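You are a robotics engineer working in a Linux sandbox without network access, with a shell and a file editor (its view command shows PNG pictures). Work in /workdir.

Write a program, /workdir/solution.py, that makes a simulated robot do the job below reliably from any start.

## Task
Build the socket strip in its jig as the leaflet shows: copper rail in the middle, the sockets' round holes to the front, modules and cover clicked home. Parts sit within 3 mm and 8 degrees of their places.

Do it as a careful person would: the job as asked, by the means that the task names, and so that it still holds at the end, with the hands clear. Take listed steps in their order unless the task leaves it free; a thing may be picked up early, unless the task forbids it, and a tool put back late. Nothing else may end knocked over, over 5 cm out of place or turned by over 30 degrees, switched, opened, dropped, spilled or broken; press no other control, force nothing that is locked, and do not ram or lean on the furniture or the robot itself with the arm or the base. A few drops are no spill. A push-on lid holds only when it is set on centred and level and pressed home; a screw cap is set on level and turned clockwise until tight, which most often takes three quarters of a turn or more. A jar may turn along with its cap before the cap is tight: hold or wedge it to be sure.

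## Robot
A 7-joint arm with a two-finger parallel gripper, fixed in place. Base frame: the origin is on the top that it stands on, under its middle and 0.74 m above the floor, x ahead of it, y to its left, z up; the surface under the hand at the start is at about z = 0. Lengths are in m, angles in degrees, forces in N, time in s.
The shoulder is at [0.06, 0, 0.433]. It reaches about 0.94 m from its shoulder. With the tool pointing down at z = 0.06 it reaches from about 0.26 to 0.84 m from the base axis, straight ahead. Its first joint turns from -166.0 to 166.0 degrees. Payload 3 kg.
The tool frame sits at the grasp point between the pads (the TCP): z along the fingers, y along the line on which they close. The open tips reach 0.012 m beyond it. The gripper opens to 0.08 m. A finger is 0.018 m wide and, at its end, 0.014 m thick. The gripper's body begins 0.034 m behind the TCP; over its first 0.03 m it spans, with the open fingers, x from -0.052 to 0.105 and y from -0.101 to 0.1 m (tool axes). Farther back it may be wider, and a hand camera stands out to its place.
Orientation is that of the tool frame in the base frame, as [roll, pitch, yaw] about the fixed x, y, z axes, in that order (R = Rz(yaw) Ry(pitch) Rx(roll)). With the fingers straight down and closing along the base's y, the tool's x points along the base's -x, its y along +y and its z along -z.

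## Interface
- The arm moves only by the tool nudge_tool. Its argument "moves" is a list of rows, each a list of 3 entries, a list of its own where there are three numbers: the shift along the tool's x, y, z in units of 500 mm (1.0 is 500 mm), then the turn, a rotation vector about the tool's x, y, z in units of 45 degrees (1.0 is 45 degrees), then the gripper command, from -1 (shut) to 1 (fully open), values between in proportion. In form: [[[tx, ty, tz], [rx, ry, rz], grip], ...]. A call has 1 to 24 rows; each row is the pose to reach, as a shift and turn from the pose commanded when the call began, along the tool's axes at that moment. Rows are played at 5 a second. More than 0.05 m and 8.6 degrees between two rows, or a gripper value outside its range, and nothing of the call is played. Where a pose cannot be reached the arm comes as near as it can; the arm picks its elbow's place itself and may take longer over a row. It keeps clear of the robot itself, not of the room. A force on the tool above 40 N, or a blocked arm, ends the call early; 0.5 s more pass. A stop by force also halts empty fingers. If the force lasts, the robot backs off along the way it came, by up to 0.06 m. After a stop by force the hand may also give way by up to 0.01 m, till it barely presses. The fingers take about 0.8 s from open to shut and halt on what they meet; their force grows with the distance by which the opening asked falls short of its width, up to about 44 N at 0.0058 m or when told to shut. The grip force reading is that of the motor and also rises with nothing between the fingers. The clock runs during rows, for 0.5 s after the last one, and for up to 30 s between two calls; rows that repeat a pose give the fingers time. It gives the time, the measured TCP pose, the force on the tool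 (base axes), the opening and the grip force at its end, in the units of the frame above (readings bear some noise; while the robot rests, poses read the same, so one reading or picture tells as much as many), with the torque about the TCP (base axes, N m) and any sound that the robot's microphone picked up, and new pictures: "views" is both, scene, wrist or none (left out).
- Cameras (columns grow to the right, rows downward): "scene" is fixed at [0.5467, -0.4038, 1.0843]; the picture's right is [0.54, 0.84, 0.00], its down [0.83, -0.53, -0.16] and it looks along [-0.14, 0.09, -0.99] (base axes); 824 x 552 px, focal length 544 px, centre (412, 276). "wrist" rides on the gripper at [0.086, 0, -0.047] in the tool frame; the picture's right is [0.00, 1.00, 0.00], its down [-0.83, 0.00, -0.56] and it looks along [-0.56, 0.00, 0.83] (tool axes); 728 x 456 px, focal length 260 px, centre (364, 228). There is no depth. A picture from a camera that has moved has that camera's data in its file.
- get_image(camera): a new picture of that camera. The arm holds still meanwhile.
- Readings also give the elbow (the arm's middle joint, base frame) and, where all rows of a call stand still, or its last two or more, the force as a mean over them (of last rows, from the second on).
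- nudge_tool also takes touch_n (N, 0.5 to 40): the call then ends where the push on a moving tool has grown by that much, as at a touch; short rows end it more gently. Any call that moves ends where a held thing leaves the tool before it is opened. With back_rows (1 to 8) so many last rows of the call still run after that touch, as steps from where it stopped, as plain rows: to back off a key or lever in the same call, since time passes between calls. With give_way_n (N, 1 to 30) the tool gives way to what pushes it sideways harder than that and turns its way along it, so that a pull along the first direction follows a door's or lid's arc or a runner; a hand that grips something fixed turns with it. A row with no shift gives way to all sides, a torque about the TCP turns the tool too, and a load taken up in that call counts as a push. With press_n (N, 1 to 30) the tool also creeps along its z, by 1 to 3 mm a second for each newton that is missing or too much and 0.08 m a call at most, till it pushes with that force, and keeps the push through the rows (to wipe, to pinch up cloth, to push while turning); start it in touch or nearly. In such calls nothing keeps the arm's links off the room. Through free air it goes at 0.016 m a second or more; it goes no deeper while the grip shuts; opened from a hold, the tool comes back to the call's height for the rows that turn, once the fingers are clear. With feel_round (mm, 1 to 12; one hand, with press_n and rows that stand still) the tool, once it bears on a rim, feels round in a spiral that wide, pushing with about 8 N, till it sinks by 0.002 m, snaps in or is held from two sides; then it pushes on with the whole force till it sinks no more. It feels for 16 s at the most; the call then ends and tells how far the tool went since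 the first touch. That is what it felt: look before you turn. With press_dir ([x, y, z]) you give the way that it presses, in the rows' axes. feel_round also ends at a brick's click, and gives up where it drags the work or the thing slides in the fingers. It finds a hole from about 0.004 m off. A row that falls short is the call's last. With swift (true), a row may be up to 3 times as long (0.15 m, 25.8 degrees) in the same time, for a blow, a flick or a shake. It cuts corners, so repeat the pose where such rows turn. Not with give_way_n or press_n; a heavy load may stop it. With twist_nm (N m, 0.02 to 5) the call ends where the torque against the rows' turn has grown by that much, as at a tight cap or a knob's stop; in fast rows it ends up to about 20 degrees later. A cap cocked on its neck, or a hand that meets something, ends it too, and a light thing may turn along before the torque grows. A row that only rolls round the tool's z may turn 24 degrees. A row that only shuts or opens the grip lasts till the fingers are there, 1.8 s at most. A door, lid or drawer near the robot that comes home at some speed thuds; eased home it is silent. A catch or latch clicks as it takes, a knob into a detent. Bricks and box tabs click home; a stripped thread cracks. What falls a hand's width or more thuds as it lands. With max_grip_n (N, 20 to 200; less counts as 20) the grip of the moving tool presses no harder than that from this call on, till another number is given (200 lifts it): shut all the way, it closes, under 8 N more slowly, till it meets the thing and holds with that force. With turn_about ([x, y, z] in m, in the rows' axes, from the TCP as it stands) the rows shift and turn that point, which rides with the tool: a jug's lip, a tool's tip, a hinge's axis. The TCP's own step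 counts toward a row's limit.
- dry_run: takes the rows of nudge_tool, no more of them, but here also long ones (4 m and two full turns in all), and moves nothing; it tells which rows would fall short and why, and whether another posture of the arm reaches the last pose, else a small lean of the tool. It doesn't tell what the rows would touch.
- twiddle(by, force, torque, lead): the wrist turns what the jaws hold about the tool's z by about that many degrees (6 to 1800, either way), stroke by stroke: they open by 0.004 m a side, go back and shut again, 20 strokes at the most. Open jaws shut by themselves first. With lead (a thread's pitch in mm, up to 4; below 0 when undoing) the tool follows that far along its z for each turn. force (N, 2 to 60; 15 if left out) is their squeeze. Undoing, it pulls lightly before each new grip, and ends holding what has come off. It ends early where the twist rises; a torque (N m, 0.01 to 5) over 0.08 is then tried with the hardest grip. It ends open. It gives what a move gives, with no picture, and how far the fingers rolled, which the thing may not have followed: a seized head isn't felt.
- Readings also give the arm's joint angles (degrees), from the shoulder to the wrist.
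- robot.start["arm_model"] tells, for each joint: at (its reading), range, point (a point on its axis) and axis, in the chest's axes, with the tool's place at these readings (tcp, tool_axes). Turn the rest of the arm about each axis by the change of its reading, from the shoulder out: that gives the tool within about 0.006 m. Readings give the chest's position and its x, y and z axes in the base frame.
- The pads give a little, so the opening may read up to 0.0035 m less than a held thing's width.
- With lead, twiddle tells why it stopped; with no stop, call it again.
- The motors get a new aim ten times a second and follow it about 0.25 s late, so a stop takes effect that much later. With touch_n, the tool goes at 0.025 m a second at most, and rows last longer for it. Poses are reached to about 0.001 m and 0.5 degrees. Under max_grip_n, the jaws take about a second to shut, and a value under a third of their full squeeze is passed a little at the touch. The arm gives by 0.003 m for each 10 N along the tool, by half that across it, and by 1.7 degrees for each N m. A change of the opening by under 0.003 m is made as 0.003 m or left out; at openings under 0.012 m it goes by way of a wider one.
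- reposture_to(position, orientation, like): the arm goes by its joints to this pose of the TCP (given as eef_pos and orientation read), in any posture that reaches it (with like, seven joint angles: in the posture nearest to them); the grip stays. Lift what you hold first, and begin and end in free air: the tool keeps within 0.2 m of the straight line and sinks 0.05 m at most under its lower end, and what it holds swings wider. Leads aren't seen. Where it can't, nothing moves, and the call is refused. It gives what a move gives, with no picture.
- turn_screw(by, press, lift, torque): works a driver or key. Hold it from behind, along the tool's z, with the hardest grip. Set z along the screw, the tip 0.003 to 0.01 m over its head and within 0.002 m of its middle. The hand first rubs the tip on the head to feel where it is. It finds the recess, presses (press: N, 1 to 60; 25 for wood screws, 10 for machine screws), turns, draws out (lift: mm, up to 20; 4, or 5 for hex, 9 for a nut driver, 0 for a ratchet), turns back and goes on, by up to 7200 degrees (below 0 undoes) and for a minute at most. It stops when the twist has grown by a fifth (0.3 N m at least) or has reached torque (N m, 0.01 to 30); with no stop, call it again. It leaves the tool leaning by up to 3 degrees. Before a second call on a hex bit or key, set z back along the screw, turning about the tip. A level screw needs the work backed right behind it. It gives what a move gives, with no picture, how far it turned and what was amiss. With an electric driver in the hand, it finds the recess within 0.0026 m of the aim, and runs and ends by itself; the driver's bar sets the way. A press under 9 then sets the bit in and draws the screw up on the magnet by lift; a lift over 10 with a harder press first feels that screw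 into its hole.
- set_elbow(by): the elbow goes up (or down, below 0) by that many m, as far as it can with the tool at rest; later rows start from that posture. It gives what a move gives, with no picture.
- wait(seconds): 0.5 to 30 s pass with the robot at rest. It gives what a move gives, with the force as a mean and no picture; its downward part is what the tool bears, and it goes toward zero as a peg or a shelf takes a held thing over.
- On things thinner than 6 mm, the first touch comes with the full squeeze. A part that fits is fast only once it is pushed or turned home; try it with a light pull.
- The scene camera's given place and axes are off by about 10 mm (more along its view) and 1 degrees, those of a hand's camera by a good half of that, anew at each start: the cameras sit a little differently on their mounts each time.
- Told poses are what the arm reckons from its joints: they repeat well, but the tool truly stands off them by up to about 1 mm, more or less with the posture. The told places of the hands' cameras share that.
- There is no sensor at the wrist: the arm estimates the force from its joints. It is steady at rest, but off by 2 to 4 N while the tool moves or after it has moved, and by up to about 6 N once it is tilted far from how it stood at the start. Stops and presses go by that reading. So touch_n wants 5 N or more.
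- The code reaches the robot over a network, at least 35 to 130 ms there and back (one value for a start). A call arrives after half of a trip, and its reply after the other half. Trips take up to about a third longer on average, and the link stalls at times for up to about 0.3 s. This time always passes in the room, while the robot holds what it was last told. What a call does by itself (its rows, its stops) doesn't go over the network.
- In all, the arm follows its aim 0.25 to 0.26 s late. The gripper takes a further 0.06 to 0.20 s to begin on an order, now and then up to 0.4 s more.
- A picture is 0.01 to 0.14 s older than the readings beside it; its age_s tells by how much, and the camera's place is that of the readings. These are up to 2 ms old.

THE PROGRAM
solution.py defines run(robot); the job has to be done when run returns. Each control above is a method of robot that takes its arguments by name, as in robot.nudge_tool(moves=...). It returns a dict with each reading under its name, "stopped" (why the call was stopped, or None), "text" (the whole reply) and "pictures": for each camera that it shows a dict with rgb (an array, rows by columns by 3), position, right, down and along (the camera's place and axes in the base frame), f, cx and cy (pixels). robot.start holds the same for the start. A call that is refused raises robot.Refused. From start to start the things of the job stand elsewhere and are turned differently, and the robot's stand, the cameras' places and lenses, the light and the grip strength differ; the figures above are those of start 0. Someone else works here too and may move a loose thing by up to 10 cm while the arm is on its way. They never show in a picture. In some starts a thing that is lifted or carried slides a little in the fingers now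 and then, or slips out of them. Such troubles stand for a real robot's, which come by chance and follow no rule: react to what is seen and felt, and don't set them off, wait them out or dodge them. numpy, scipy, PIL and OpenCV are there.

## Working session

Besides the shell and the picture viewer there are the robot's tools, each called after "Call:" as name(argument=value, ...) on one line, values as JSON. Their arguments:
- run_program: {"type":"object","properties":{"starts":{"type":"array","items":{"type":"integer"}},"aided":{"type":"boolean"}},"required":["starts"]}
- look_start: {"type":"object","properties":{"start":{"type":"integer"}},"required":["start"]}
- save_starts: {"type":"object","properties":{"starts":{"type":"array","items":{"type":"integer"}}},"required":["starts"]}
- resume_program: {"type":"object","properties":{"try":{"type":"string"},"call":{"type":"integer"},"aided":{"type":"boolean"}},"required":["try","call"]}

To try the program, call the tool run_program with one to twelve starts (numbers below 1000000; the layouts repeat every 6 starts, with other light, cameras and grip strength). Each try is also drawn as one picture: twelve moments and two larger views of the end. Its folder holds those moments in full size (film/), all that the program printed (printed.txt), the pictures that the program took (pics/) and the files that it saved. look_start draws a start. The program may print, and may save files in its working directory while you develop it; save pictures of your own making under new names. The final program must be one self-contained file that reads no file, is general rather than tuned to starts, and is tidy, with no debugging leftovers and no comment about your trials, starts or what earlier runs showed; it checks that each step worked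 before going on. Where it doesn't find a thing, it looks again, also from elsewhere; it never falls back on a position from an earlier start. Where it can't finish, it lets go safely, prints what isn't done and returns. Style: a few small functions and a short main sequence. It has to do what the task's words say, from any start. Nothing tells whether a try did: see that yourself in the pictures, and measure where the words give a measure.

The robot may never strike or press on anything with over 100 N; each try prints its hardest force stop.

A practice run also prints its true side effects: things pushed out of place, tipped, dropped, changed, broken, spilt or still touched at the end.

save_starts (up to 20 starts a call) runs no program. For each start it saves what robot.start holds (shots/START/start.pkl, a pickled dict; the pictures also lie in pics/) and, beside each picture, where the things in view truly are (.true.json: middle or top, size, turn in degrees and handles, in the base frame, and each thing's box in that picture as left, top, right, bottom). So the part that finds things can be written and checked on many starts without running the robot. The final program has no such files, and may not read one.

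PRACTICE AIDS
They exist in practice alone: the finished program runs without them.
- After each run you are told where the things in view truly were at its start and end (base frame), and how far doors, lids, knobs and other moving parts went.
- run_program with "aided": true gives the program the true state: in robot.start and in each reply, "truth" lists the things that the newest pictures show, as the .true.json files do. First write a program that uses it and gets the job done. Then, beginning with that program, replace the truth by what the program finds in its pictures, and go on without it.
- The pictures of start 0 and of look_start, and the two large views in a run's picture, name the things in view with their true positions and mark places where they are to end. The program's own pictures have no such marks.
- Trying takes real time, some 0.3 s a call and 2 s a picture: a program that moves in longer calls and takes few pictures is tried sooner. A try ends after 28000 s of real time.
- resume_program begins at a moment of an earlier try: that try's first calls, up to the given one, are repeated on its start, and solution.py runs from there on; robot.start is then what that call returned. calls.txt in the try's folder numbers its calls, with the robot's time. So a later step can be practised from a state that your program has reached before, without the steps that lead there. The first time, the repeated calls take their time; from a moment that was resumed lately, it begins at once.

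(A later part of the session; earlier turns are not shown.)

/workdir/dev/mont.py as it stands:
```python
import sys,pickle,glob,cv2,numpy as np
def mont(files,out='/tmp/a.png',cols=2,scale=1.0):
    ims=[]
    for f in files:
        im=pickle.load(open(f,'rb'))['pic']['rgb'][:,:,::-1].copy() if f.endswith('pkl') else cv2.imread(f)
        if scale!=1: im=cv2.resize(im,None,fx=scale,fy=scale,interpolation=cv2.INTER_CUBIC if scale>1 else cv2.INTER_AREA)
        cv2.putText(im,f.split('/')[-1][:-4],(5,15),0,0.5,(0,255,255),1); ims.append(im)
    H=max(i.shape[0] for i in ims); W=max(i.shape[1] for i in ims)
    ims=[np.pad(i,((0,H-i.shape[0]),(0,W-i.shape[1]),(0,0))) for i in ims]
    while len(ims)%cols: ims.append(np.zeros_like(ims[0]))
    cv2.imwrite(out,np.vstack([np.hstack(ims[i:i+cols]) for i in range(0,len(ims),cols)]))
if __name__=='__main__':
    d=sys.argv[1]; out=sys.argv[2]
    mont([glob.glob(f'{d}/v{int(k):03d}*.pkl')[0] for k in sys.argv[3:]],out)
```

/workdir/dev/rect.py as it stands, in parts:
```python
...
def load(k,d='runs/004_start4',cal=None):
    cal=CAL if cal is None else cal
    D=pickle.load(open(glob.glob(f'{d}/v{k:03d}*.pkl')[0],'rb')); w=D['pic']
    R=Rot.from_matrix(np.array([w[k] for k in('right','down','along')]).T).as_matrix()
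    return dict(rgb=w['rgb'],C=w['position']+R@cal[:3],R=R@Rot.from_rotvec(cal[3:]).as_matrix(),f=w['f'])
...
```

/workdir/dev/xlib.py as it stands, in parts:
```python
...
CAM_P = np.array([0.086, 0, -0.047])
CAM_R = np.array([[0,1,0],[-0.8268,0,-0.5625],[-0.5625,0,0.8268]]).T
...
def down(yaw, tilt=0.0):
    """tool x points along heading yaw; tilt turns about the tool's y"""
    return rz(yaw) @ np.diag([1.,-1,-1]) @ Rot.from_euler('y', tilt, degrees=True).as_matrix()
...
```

Call:
run_program(starts=[0,1,2,3,5,10], aided=true)

```text
start 0: the program ran to its end; ended at 20 s after 22 calls; force stops 0; side effects: none; picture: runs/006_start0/film.png
truly, at the start (base frame, m): bottom shell middle [0.293, -0.337, 0.007], turned -3.0 degrees; brass rail middle [0.452, -0.079, 0.013], turned 0.0 degrees; copper rail middle [0.45, -0.05, 0.013], turned 0.0 degrees; brass rail middle [0.44, -0.109, 0.013], turned 0.0 degrees; cord boot middle [0.761, -0.023, 0.014], turned 35.0 degrees; socket module middle [0.2, -0.252, 0.018], turned 13.0 degrees; socket module middle [0.05, -0.295, 0.018], turned -15.0 degrees; socket module middle [0.117, -0.185, 0.018], turned 15.0 degrees; switch module middle [0.701, -0.204, 0.019], turned 0.0 degrees; breaker module middle [0.801, -0.166, 0.02], turned -24.0 degrees; charger module middle [0.561, -0.002, 0.018], turned 4.0 degrees; surge module middle [0.731, -0.147, 0.018], turned -11.0 degrees; strip cover middle [0.696, -0.313, 0.016], turned 6.0 degrees
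truly, at the end (base frame, m): bottom shell middle [0.293, -0.337, 0.007], turned -3.0 degrees; brass rail middle [0.452, -0.079, 0.013], turned 0.0 degrees; copper rail middle [0.45, -0.05, 0.013], turned 0.0 degrees; brass rail middle [0.44, -0.109, 0.013], turned 0.0 degrees; cord boot middle [0.761, -0.023, 0.014], turned 35.0 degrees; socket module middle [0.2, -0.252, 0.018], turned 13.0 degrees; socket module middle [0.05, -0.295, 0.018], turned -15.0 degrees; socket module middle [0.263, -0.102, 0.018], turned -14.0 degrees; socket module middle [0.117, -0.185, 0.018], turned 15.0 degrees; switch module middle [0.701, -0.204, 0.019], turned 0.0 degrees; breaker module middle [0.801, -0.166, 0.02], turned -24.0 degrees; charger module middle [0.561, -0.002, 0.018], turned 4.0 degrees; surge module middle [0.731, -0.147, 0.018], turned -11.0 degrees; strip cover middle [0.696, -0.313, 0.016], turned 6.0 degrees; leaflet middle [0.543, 0.142, 0.133], turned 1.0 degrees
[ 0.39715275 -0.30765463  0.        ] -42.380706224377974
swing 1.6 [-24. -12.   0. 129. -33.  77. -60.] [-24.3, -12.3, 0.3, 129.2, -32.8, 77.2, -60.0] [-0.2  0.1 -0.2] None 
no -0.18 -0.03 0.34 270
swing 2.0 [-21.  -3.   0. 153. -50.  31. -67.] [-20.7, -3.2, 0.0, 152.9, -50.1, 30.8, -67.1] [-0.1  0.1  0.1] None 
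swing 2.0 [-12.  20.  -1. 120. -38.  41. -73.] [-11.9, 20.4, -0.6, 119.4, -38.8, 41.4, -72.5] [0.1 0.1 0.3] None 
swing 1.9 [ -23.   16.   -0.  151.   -0.   13. -113.] [-23.3, 15.9, 0.5, 150.8, 0.6, 13.2, -113.4] [-0.3  0.4 -0.4] None 
swing 2.0 [-21.  28.  -0. 138.  -0.  14. -66.] [-20.3, 28.0, -0.2, 138.0, 0.4, 14.3, -65.7] [-0.3  0.4  0.6] None 
swing 2.8 [-27.  24.  -0. 135.  -0.  21.  18.] [-26.4, 23.9, -0.6, 135.0, 0.5, 21.1, 17.6] [ 0.2  0.  -0. ] None 
swing 1.9 [-31.  19.  -0. 145.  -0.  16.  59.] [-30.7, 18.8, -0.4, 144.9, -0.2, 16.1, 59.1] [-0.1  0.6  0.3] None 
[-0.1  0.1  0. ] [0. 0. 0.] [ 0.7  0.8 -0.1] [-0.  0. -0.] [-0.7 -0.8  0.1] [0. 0. 0.]

start 1: the program ran to its end; ended at 29 s after 22 calls; force stops 0; side effects: none; picture: runs/006_start1/film.png
truly, at the start (base frame, m): bottom shell middle [0.3, -0.685, 0.007], turned 91.0 degrees; brass rail middle [0.08, -0.45, 0.013], turned 90.0 degrees; copper rail middle [0.05, -0.45, 0.013], turned 90.0 degrees; brass rail middle [0.11, -0.45, 0.013], turned 90.0 degrees; cord boot middle [0.133, -0.191, 0.014], turned 115.0 degrees; socket module middle [0.179, -0.705, 0.018], turned 91.0 degrees; socket module middle [0.201, -0.776, 0.018], turned 92.0 degrees; socket module middle [0.043, -0.643, 0.018], turned 67.0 degrees; socket module middle [0.112, -0.792, 0.018], turned 72.0 degrees; switch module middle [0.212, -0.14, 0.019], turned 114.0 degrees; breaker module middle [0.278, -0.236, 0.02], turned 60.0 degrees; charger module middle [-0.004, -0.37, 0.018], turned 107.0 degrees; strip cover middle [0.343, -0.268, 0.016], turned 90.0 degrees
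truly, at the end (base frame, m): bottom shell middle [0.3, -0.685, 0.007], turned 91.0 degrees; brass rail middle [0.08, -0.45, 0.013], turned 90.0 degrees; copper rail middle [0.05, -0.45, 0.013], turned 90.0 degrees; brass rail middle [0.11, -0.45, 0.013], turned 90.0 degrees; socket module middle [0.179, -0.705, 0.018], turned 91.0 degrees; socket module middle [0.201, -0.776, 0.018], turned 92.0 degrees; socket module middle [0.043, -0.643, 0.018], turned 67.0 degrees; socket module middle [0.112, -0.792, 0.018], turned 72.0 degrees; breaker module middle [0.278, -0.236, 0.02], turned 60.0 degrees; charger module middle [-0.004, -0.37, 0.018], turned 107.0 degrees; strip cover middle [0.343, -0.268, 0.016], turned 90.0 degrees; leaflet middle [-0.159, -0.505, 0.133], turned 87.0 degrees
[ 0.28981126 -0.43659941  0.        ] -62.23918858014624
swing 1.5 [-44. -12.   0. 129. -33.  77. -60.] [-43.1, -12.1, -0.7, 129.0, -33.0, 77.7, -60.1] [ 0.3  0.6 -0.6] None 
swing 4.1 [-92.  28.   8. 108.  30.  46.  74.] [-93.4, 28.0, 9.5, 107.8, 28.9, 46.2, 74.4] [-0.2 -0.4 -0.3] None 
swing 1.9 [-81.   3.   0. 144.  44.  37.  63.] [-80.4, 3.2, -0.3, 144.1, 44.2, 36.9, 62.3] [ 0.1 -0.1 -0.3] None 
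no 0.18 -0.03 0.34 270
swing 1.9 [-77.  20.   0. 144.   0.  17. 103.] [-76.2, 19.5, -0.7, 143.5, 0.5, 17.1, 102.8] [ 0.  -0.2  0.2] None 
swing 8.1 [ -77.   22.    2.  152.   -6.    6. -205.] [-77.7, 22.5, 1.7, 151.9, -7.0, 5.5, -203.9] [-0.1 -0.6 -0.3] None 
swing 3.1 [ -66.   16.    0.  150.    0.   14. -111.] [-64.7, 16.1, -1.3, 150.4, 1.9, 13.4, -112.7] [-0.5 -0.2 -0.1] None 
swing 1.9 [-69.  22.   0. 140.   0.  19. -69.] [-68.5, 21.7, -0.1, 139.3, 0.3, 19.2, -68.6] [ 0.1 -0.7 -0.5] None 
[ 0.7  1.2 -0.2] [-0.1 -0.1 -0. ] [0.8 0.8 0.3] [-0.7 -0.9 -0. ] [0.1 0.1 0. ] [-0.1 -0.1 -0. ]

start 2: the program ran to its end; ended at 22 s after 22 calls; force stops 0; side effects: none; picture: runs/006_start2/film.png
truly, at the start (base frame, m): bottom shell middle [0.176, -0.364, 0.007], turned 2.0 degrees; brass rail middle [0.4, -0.13, 0.013], turned 0.0 degrees; copper rail middle [0.4, -0.1, 0.013], turned 0.0 degrees; brass rail middle [0.4, -0.16, 0.013], turned 0.0 degrees; cord boot middle [0.754, -0.121, 0.014], turned -6.0 degrees; socket module middle [0.13, -0.247, 0.018], turned -6.0 degrees; socket module middle [0.04, -0.205, 0.018], turned 8.0 degrees; socket module middle [0.256, -0.1, 0.018], turned 31.0 degrees; socket module middle [0.145, -0.152, 0.018], turned -6.0 degrees; switch module middle [0.684, -0.141, 0.019], turned 24.0 degrees; breaker module middle [0.759, -0.294, 0.02], turned 18.0 degrees; charger module middle [0.543, -0.143, 0.018], turned -8.0 degrees; surge module middle [0.658, -0.206, 0.018], turned -10.0 degrees; strip cover middle [0.609, -0.356, 0.016], turned 0.0 degrees; leaflet middle [0.421, 0.053, 0.133], turned 1.0 degrees
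truly, at the end (base frame, m): bottom shell middle [0.176, -0.364, 0.007], turned 2.0 degrees; brass rail middle [0.4, -0.13, 0.013], turned 0.0 degrees; copper rail middle [0.4, -0.1, 0.013], turned 0.0 degrees; brass rail middle [0.4, -0.16, 0.013], turned 0.0 degrees; cord boot middle [0.754, -0.121, 0.014], turned -6.0 degrees; socket module middle [0.13, -0.247, 0.018], turned -6.0 degrees; socket module middle [0.04, -0.205, 0.018], turned 8.0 degrees; socket module middle [0.256, -0.1, 0.018], turned 31.0 degrees; socket module middle [0.145, -0.152, 0.018], turned -6.0 degrees; switch module middle [0.684, -0.141, 0.019], turned 24.0 degrees; breaker module middle [0.759, -0.294, 0.02], turned 18.0 degrees; charger module middle [0.543, -0.143, 0.018], turned -8.0 degrees; surge module middle [0.658, -0.206, 0.018], turned -10.0 degrees; strip cover middle [0.609, -0.356, 0.016], turned 0.0 degrees; leaflet middle [0.421, 0.053, 0.133], turned 1.0 degrees
[ 0.37495312 -0.29208776  0.        ] -42.8428638411652
swing 1.6 [-25. -12.   0. 129. -33.  77. -60.] [-24.4, -12.2, -0.1, 129.1, -32.9, 77.4, -60.2] [ 0.  -0.1  0.3] None 
no -0.18 -0.03 0.34 270
swing 2.3 [-32.  -7.   0. 158. -56.  26. -71.] [-25.8, -6.9, -6.2, 157.8, -56.9, 26.4, -70.8] [-0.3  0.  -0.1] None 
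swing 2.1 [-19.  16.  -1. 127. -42.  36. -75.] [-19.1, 15.6, -0.5, 127.4, -42.6, 35.9, -74.9] [0.2 0.4 0. ] None 
swing 2.1 [ -32.   14.    0.  155.    0.   12. -122.] [-33.4, 14.0, 1.0, 154.7, -1.6, 11.0, -120.8] [-0.4  0.4 -0.6] None 
swing 2.1 [-29.  26.   0. 143.   0.  11. -74.] [-28.4, 26.1, -0.2, 142.5, 0.1, 11.5, -73.6] [ 0.6  0.1 -0.1] None 
swing 2.9 [-35.  22.   0. 138.   0.  19.  10.] [-34.1, 22.2, -0.8, 138.4, 1.1, 19.4, 9.3] [-0.1  0.  -0.1] None 
swing 2.0 [-40.  18.   0. 147.   0.  15.  50.] [-40.2, 17.8, 0.1, 146.9, -0.9, 15.1, 50.8] [0.3 0.2 0.1] None 
[0.  0.  0.1] [0. 0. 0.] [ 0.9  1.  -0.1] [ 0.1 -1.2  0.3] [-1.  -0.   0.2] [ 0.1  0.  -0. ]

start 3: the program ran to its end; ended at 20 s after 22 calls; force stops 0; side effects: none; picture: runs/006_start3/film.png
truly, at the start (base frame, m): bottom shell middle [0.299, -0.324, 0.007], turned 3.0 degrees; brass rail middle [0.45, -0.08, 0.013], turned 0.0 degrees; copper rail middle [0.45, -0.05, 0.013], turned 0.0 degrees; brass rail middle [0.45, -0.11, 0.013], turned 0.0 degrees; cord boot middle [0.753, -0.107, 0.014], turned -20.0 degrees; socket module middle [0.176, -0.239, 0.018], turned -9.0 degrees; socket module middle [0.057, -0.269, 0.018], turned 16.0 degrees; socket module middle [0.25, -0.034, 0.018], turned 13.0 degrees; socket module middle [0.185, -0.089, 0.018], turned 4.0 degrees; switch module middle [0.736, -0.212, 0.019], turned -3.0 degrees; breaker module middle [0.788, -0.229, 0.02], turned -24.0 degrees; charger module middle [0.585, -0.096, 0.018], turned 35.0 degrees; surge module middle [0.659, -0.109, 0.018], turned 14.0 degrees; strip cover middle [0.704, -0.315, 0.016], turned 4.0 degrees
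truly, at the end (base frame, m): bottom shell middle [0.299, -0.324, 0.007], turned 3.0 degrees; cord boot middle [0.753, -0.107, 0.014], turned -20.0 degrees; socket module middle [0.176, -0.239, 0.018], turned -9.0 degrees; socket module middle [0.057, -0.269, 0.018], turned 16.0 degrees; socket module middle [0.25, -0.034, 0.018], turned 13.0 degrees; socket module middle [0.185, -0.089, 0.018], turned 4.0 degrees; switch module middle [0.736, -0.212, 0.019], turned -3.0 degrees; breaker module middle [0.788, -0.229, 0.02], turned -24.0 degrees; charger module middle [0.585, -0.096, 0.018], turned 35.0 degrees; surge module middle [0.659, -0.109, 0.018], turned 14.0 degrees; strip cover middle [0.704, -0.315, 0.016], turned 4.0 degrees; leaflet middle [0.514, 0.086, 0.133], turned 1.0 degrees
[ 0.43697164 -0.27482985  0.        ] -36.09378810351074
swing 2.0 [-18. -12.   0. 129. -33.  77. -60.] [-18.3, -12.2, 0.7, 129.1, -33.0, 77.5, -60.1] [-0.1  0.6  0.1] None 
no -0.18 -0.03 0.34 270
swing 2.0 [-21.  -3.   0. 153. -50.  31. -67.] [-18.0, -3.0, -2.5, 152.6, -50.4, 31.4, -66.6] [ 0.  -0.4 -0.3] None 
swing 1.8 [-12.  20.  -1. 120. -38.  41. -73.] [-13.9, 20.4, 1.4, 119.5, -39.4, 41.4, -72.2] [-0.2  0.4 -0.3] None 
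swing 2.0 [ -23.   16.   -0.  151.   -0.   13. -113.] [-22.9, 15.9, 0.2, 150.7, 0.8, 13.4, -113.3] [ 0.1  0.  -0.1] None 
swing 2.0 [-21.  28.  -0. 138.  -0.  14. -66.] [-20.3, 28.1, -0.2, 138.0, 0.2, 14.0, -65.9] [-0.2  0.2 -0.2] None 
swing 2.9 [-27.  24.  -0. 135.  -0.  21.  18.] [-26.6, 23.9, -0.4, 135.0, 0.5, 21.0, 17.8] [ 0.4  0.6 -0.3] None 
swing 1.8 [-31.  19.  -0. 145.  -0.  16.  59.] [-30.7, 18.9, -0.4, 144.8, 0.4, 16.1, 58.6] [ 0.1 -0.2  0.4] None 
[ 0.  -0.1  0.3] [ 1.1  0.8 -0. ] [ 0.  -0.1  0.1] [0. 0. 0.] [-0.8 -0.6  0.2] [ 0.1  0.  -0. ]

start 5: the program ran to its end; ended at 23 s after 22 calls; force stops 0; side effects: none; picture: runs/006_start5/film.png
truly, at the start (base frame, m): bottom shell middle [0.247, -0.371, 0.007], turned 8.0 degrees; brass rail middle [0.4, -0.13, 0.013], turned 0.0 degrees; copper rail middle [0.4, -0.1, 0.013], turned 0.0 degrees; brass rail middle [0.4, -0.16, 0.013], turned 0.0 degrees; cord boot middle [0.704, -0.178, 0.014], turned 43.0 degrees; socket module middle [0.147, -0.232, 0.018], turned 31.0 degrees; socket module middle [0.01, -0.209, 0.018], turned -38.0 degrees; socket module middle [0.225, -0.058, 0.018], turned 7.0 degrees; socket module middle [0.209, -0.126, 0.018], turned 2.0 degrees; switch module middle [0.654, -0.3, 0.019], turned 3.0 degrees; breaker module middle [0.701, -0.245, 0.02], turned 8.0 degrees; charger module middle [0.619, -0.114, 0.018], turned 13.0 degrees; surge module middle [0.623, -0.198, 0.018], turned -3.0 degrees; strip cover middle [0.633, -0.378, 0.016], turned 5.0 degrees
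truly, at the end (base frame, m): bottom shell middle [0.247, -0.371, 0.007], turned 8.0 degrees; brass rail middle [0.4, -0.13, 0.013], turned 0.0 degrees; copper rail middle [0.4, -0.1, 0.013], turned 0.0 degrees; brass rail middle [0.4, -0.16, 0.013], turned 0.0 degrees; cord boot middle [0.704, -0.178, 0.014], turned 43.0 degrees; socket module middle [0.147, -0.232, 0.018], turned 31.0 degrees; socket module middle [0.01, -0.209, 0.018], turned -38.0 degrees; switch module middle [0.654, -0.3, 0.019], turned 3.0 degrees; breaker module middle [0.701, -0.245, 0.02], turned 8.0 degrees; charger module middle [0.619, -0.114, 0.018], turned 13.0 degrees; surge module middle [0.623, -0.198, 0.018], turned -3.0 degrees; strip cover middle [0.633, -0.378, 0.016], turned 5.0 degrees; leaflet middle [0.477, 0.042, 0.133], turned 1.0 degrees
[ 0.40979103 -0.33122036  0.        ] -43.43797394939342
swing 2.3 [-25. -12.   0. 129. -33.  77. -60.] [-25.1, -12.1, 0.1, 129.1, -33.1, 77.4, -59.9] [-0.1  0.1 -0.3] None 
no -0.18 -0.03 0.34 270
swing 2.3 [-32.  -7.   0. 158. -56.  26. -72.] [-26.2, -7.0, -5.9, 157.9, -57.2, 26.0, -70.8] [-0.3  0.3  0.5] None 
swing 2.1 [-19.  16.  -1. 127. -42.  36. -75.] [-19.4, 15.7, -0.2, 127.3, -42.7, 36.1, -74.6] [ 0.1  0.3 -0.4] None 
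swing 2.1 [ -32.   14.   -0.  155.   -0.   12. -122.] [-33.4, 13.9, 1.0, 154.6, -0.3, 11.5, -122.2] [-0.4 -0.3 -0.1] None 
swing 2.2 [-29.  26.  -0. 143.  -0.  11. -74.] [-27.9, 26.1, -0.6, 142.5, 1.0, 11.7, -74.1] [-0.2  0.3 -0.3] None 
swing 2.9 [-35.  22.   0. 138.   0.  19.  10.] [-34.3, 22.1, -0.6, 138.4, 1.2, 19.5, 8.9] [-0.2 -0.3 -0.1] None 
swing 2.0 [-40.  18.  -0. 147.  -0.  15.  50.] [-40.8, 17.9, 0.6, 146.9, -0.1, 15.1, 50.2] [ 0.1  0.  -0.3] None 
[0.  0.1 0. ] [0. 0. 0.] [0.6 0.8 0.1] [-0.  -0.1 -0. ] [-0.6 -0.9 -0. ] [ 0.   0.1 -0.1]

start 10: the program ran to its end; ended at 21 s after 22 calls; force stops 0; side effects: none; picture: runs/006_start10/film.png
truly, at the start (base frame, m): bottom shell middle [0.27, -0.302, 0.007], turned -7.0 degrees; brass rail middle [0.45, -0.08, 0.013], turned 0.0 degrees; copper rail middle [0.45, -0.05, 0.013], turned 0.0 degrees; brass rail middle [0.45, -0.11, 0.013], turned 0.0 degrees; cord boot middle [0.792, -0.144, 0.014], turned -26.0 degrees; socket module middle [0.188, -0.172, 0.018], turned -6.0 degrees; socket module middle [0.062, -0.205, 0.018], turned 24.0 degrees; socket module middle [0.263, -0.073, 0.018], turned 0.0 degrees; socket module middle [0.192, -0.013, 0.018], turned 29.0 degrees; switch module middle [0.718, -0.191, 0.019], turned 8.0 degrees; breaker module middle [0.719, -0.134, 0.02], turned 15.0 degrees; charger module middle [0.659, -0.081, 0.018], turned -24.0 degrees; surge module middle [0.726, -0.069, 0.018], turned -30.0 degrees; strip cover middle [0.706, -0.313, 0.016], turned 8.0 degrees; leaflet middle [0.494, 0.119, 0.133], turned -16.0 degrees
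truly, at the end (base frame, m): bottom shell middle [0.27, -0.302, 0.007], turned -7.0 degrees; brass rail middle [0.45, -0.08, 0.013], turned 0.0 degrees; copper rail middle [0.45, -0.05, 0.013], turned 0.0 degrees; brass rail middle [0.45, -0.11, 0.013], turned 0.0 degrees; cord boot middle [0.792, -0.144, 0.014], turned -26.0 degrees; socket module middle [0.188, -0.172, 0.018], turned -6.0 degrees; socket module middle [0.062, -0.205, 0.018], turned 24.0 degrees; socket module middle [0.263, -0.073, 0.018], turned 0.0 degrees; socket module middle [0.192, -0.013, 0.018], turned 29.0 degrees; switch module middle [0.718, -0.191, 0.019], turned 8.0 degrees; breaker module middle [0.719, -0.134, 0.02], turned 15.0 degrees; charger module middle [0.659, -0.081, 0.018], turned -24.0 degrees; surge module middle [0.726, -0.069, 0.018], turned -30.0 degrees; strip cover middle [0.706, -0.313, 0.016], turned 8.0 degrees; leaflet middle [0.494, 0.119, 0.133], turned -16.0 degrees
[ 0.32703633 -0.21863097  0.        ] -39.308256367235686
swing 2.5 [-21. -12.   0. 129. -33.  77. -60.] [-20.7, -12.1, -0.3, 129.0, -32.9, 77.3, -59.9] [-0.1 -0.6 -0.2] None 
no -0.18 -0.03 0.34 270
swing 2.0 [-21.  -3.   0. 153. -50.  31. -67.] [-18.5, -3.2, -1.9, 152.7, -50.2, 31.3, -66.7] [0.  0.3 0.2] None 
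swing 1.9 [-12.  20.  -1. 120. -38.  41. -73.] [-11.8, 20.5, -0.7, 119.4, -38.2, 41.2, -72.8] [ 0.4 -0.2  0.4] None 
swing 1.9 [ -23.   16.   -0.  151.   -0.   13. -113.] [-23.4, 15.9, 0.6, 150.9, 0.0, 13.1, -113.0] [-0.1  0.2 -0.3] None 
swing 2.0 [-21.  28.  -0. 138.  -0.  14. -66.] [-19.8, 28.1, -0.6, 137.9, 0.9, 14.2, -66.1] [0.6 0.3 0.2] None 
swing 2.9 [-27.  24.  -0. 135.  -0.  21.  18.] [-25.4, 23.9, -1.5, 135.0, 1.4, 21.1, 16.9] [ 0.1 -0.2  0.2] None 
swing 1.9 [-31.  19.  -0. 145.  -0.  16.  59.] [-30.4, 18.9, -0.6, 144.7, 1.1, 16.5, 58.3] [ 0.5 -0.2  0.4] None 
[-0.  -0.1  0.2] [-0.  0.  0.] [1.4 0.5 0. ] [ 0.   0.  -0.1] [-1.3 -0.4  0.2] [ 0.1 -0.   0. ]
```

```bash
cd /workdir; python3 - <<'EOF'
import re,pickle,glob,numpy as np,sys
sys.path.insert(0,'dev')
from xlib import *
A=[];B=[];RA=[]
for l in open('runs/004_start4/printed.txt').readlines()[:44]:
    n=l.split()[0]; g=re.findall(r'\[([^\]]*)\]',l); cmd=np.array(g[2].split(),float); h=float(l.split(']')[3].split()[0])
    d=pickle.load(open(f'runs/004_start4/{n}.pkl','rb')); w=d['pic']
    Rc=np.array([w[k] for k in('right','down','along')]).T; R=Rc@CAM_R.T
    A.append(np.array(d['pos'])-cmd); B.append(w['position']-R@CAM_P-cmd)
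    RA.append(Rot.from_matrix(R@down(h,-round(d['ori'][1])).T).as_rotvec(degrees=True))
A=np.array(A)*1000;B=np.array(B)*1000
print(A.mean(0),A.std(0)); print(B.mean(0),B.std(0)); print((A-B).std(0)); print(np.mean(RA,0),np.std(RA,0))
print(np.c_[B,RA].round(2)[18:42])
from mont import mont
mont(['runs/006_start1/v000_high.pkl','runs/006_start5/v000_high.pkl','runs/006_start2/v002_s.pkl','runs/006_start3/v003_s.pkl','runs/006_start0/v005_s.pkl','runs/006_start10/v007_s.pkl'])
EOF
```

```text
[ 0.26363636 -0.19090909  0.14545455] [0.28371794 0.25209863 0.28719216]
[0.8038141  0.57060197 0.4772808 ] [0.28779807 0.3806461  0.26468867]
[0.17120471 0.34535532 0.2073589 ]
[-0.06067907 -0.04514768  0.03576266] [0.11208293 0.11951112 0.120593  ]
[[ 1.11  0.23  0.64 -0.07 -0.02  0.13]
 [ 1.02  0.76  0.34 -0.06 -0.03  0.14]
 [ 1.13  0.86  0.74 -0.06 -0.03  0.14]
 [ 0.5   0.45  0.34 -0.11  0.13 -0.01]
 [ 1.63  0.09  0.42 -0.09  0.13  0.01]
 [ 0.98  0.12  0.51 -0.07  0.15 -0.01]
 [ 0.79  0.03  0.24  0.08 -0.24 -0.15]
 [ 0.9   0.04  0.63  0.09 -0.22 -0.13]
 [ 0.85 -0.37  1.03  0.08 -0.22 -0.17]
 [ 0.77  0.13  1.05  0.08 -0.24 -0.17]
 [ 0.9   0.04  0.21  0.09 -0.25 -0.15]
 [ 0.88  1.    0.34  0.13  0.04  0.18]
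 [ 0.85  0.98  0.23  0.12  0.08  0.15]
 [ 0.88  0.87  0.83  0.12  0.05  0.16]
 [ 0.65  0.89  0.49 -0.23 -0.17  0.11]
 [ 0.53  0.9   0.39 -0.23 -0.16  0.12]
 [ 0.44  0.69 -0.02 -0.23 -0.15  0.11]
 [ 1.12  0.68  0.56 -0.24 -0.16  0.13]
 [ 0.39  0.69  0.76 -0.24 -0.16  0.15]
 [ 0.1   0.48  0.01 -0.07  0.07 -0.05]
 [ 0.91  0.86  0.81 -0.08  0.07  0.  ]
 [ 1.12  0.54  0.44 -0.08  0.05 -0.01]
 [ 0.89  0.53  0.5  -0.07  0.07 -0.03]
 [ 0.63  0.44  0.31  0.02 -0.07 -0.02]]
```

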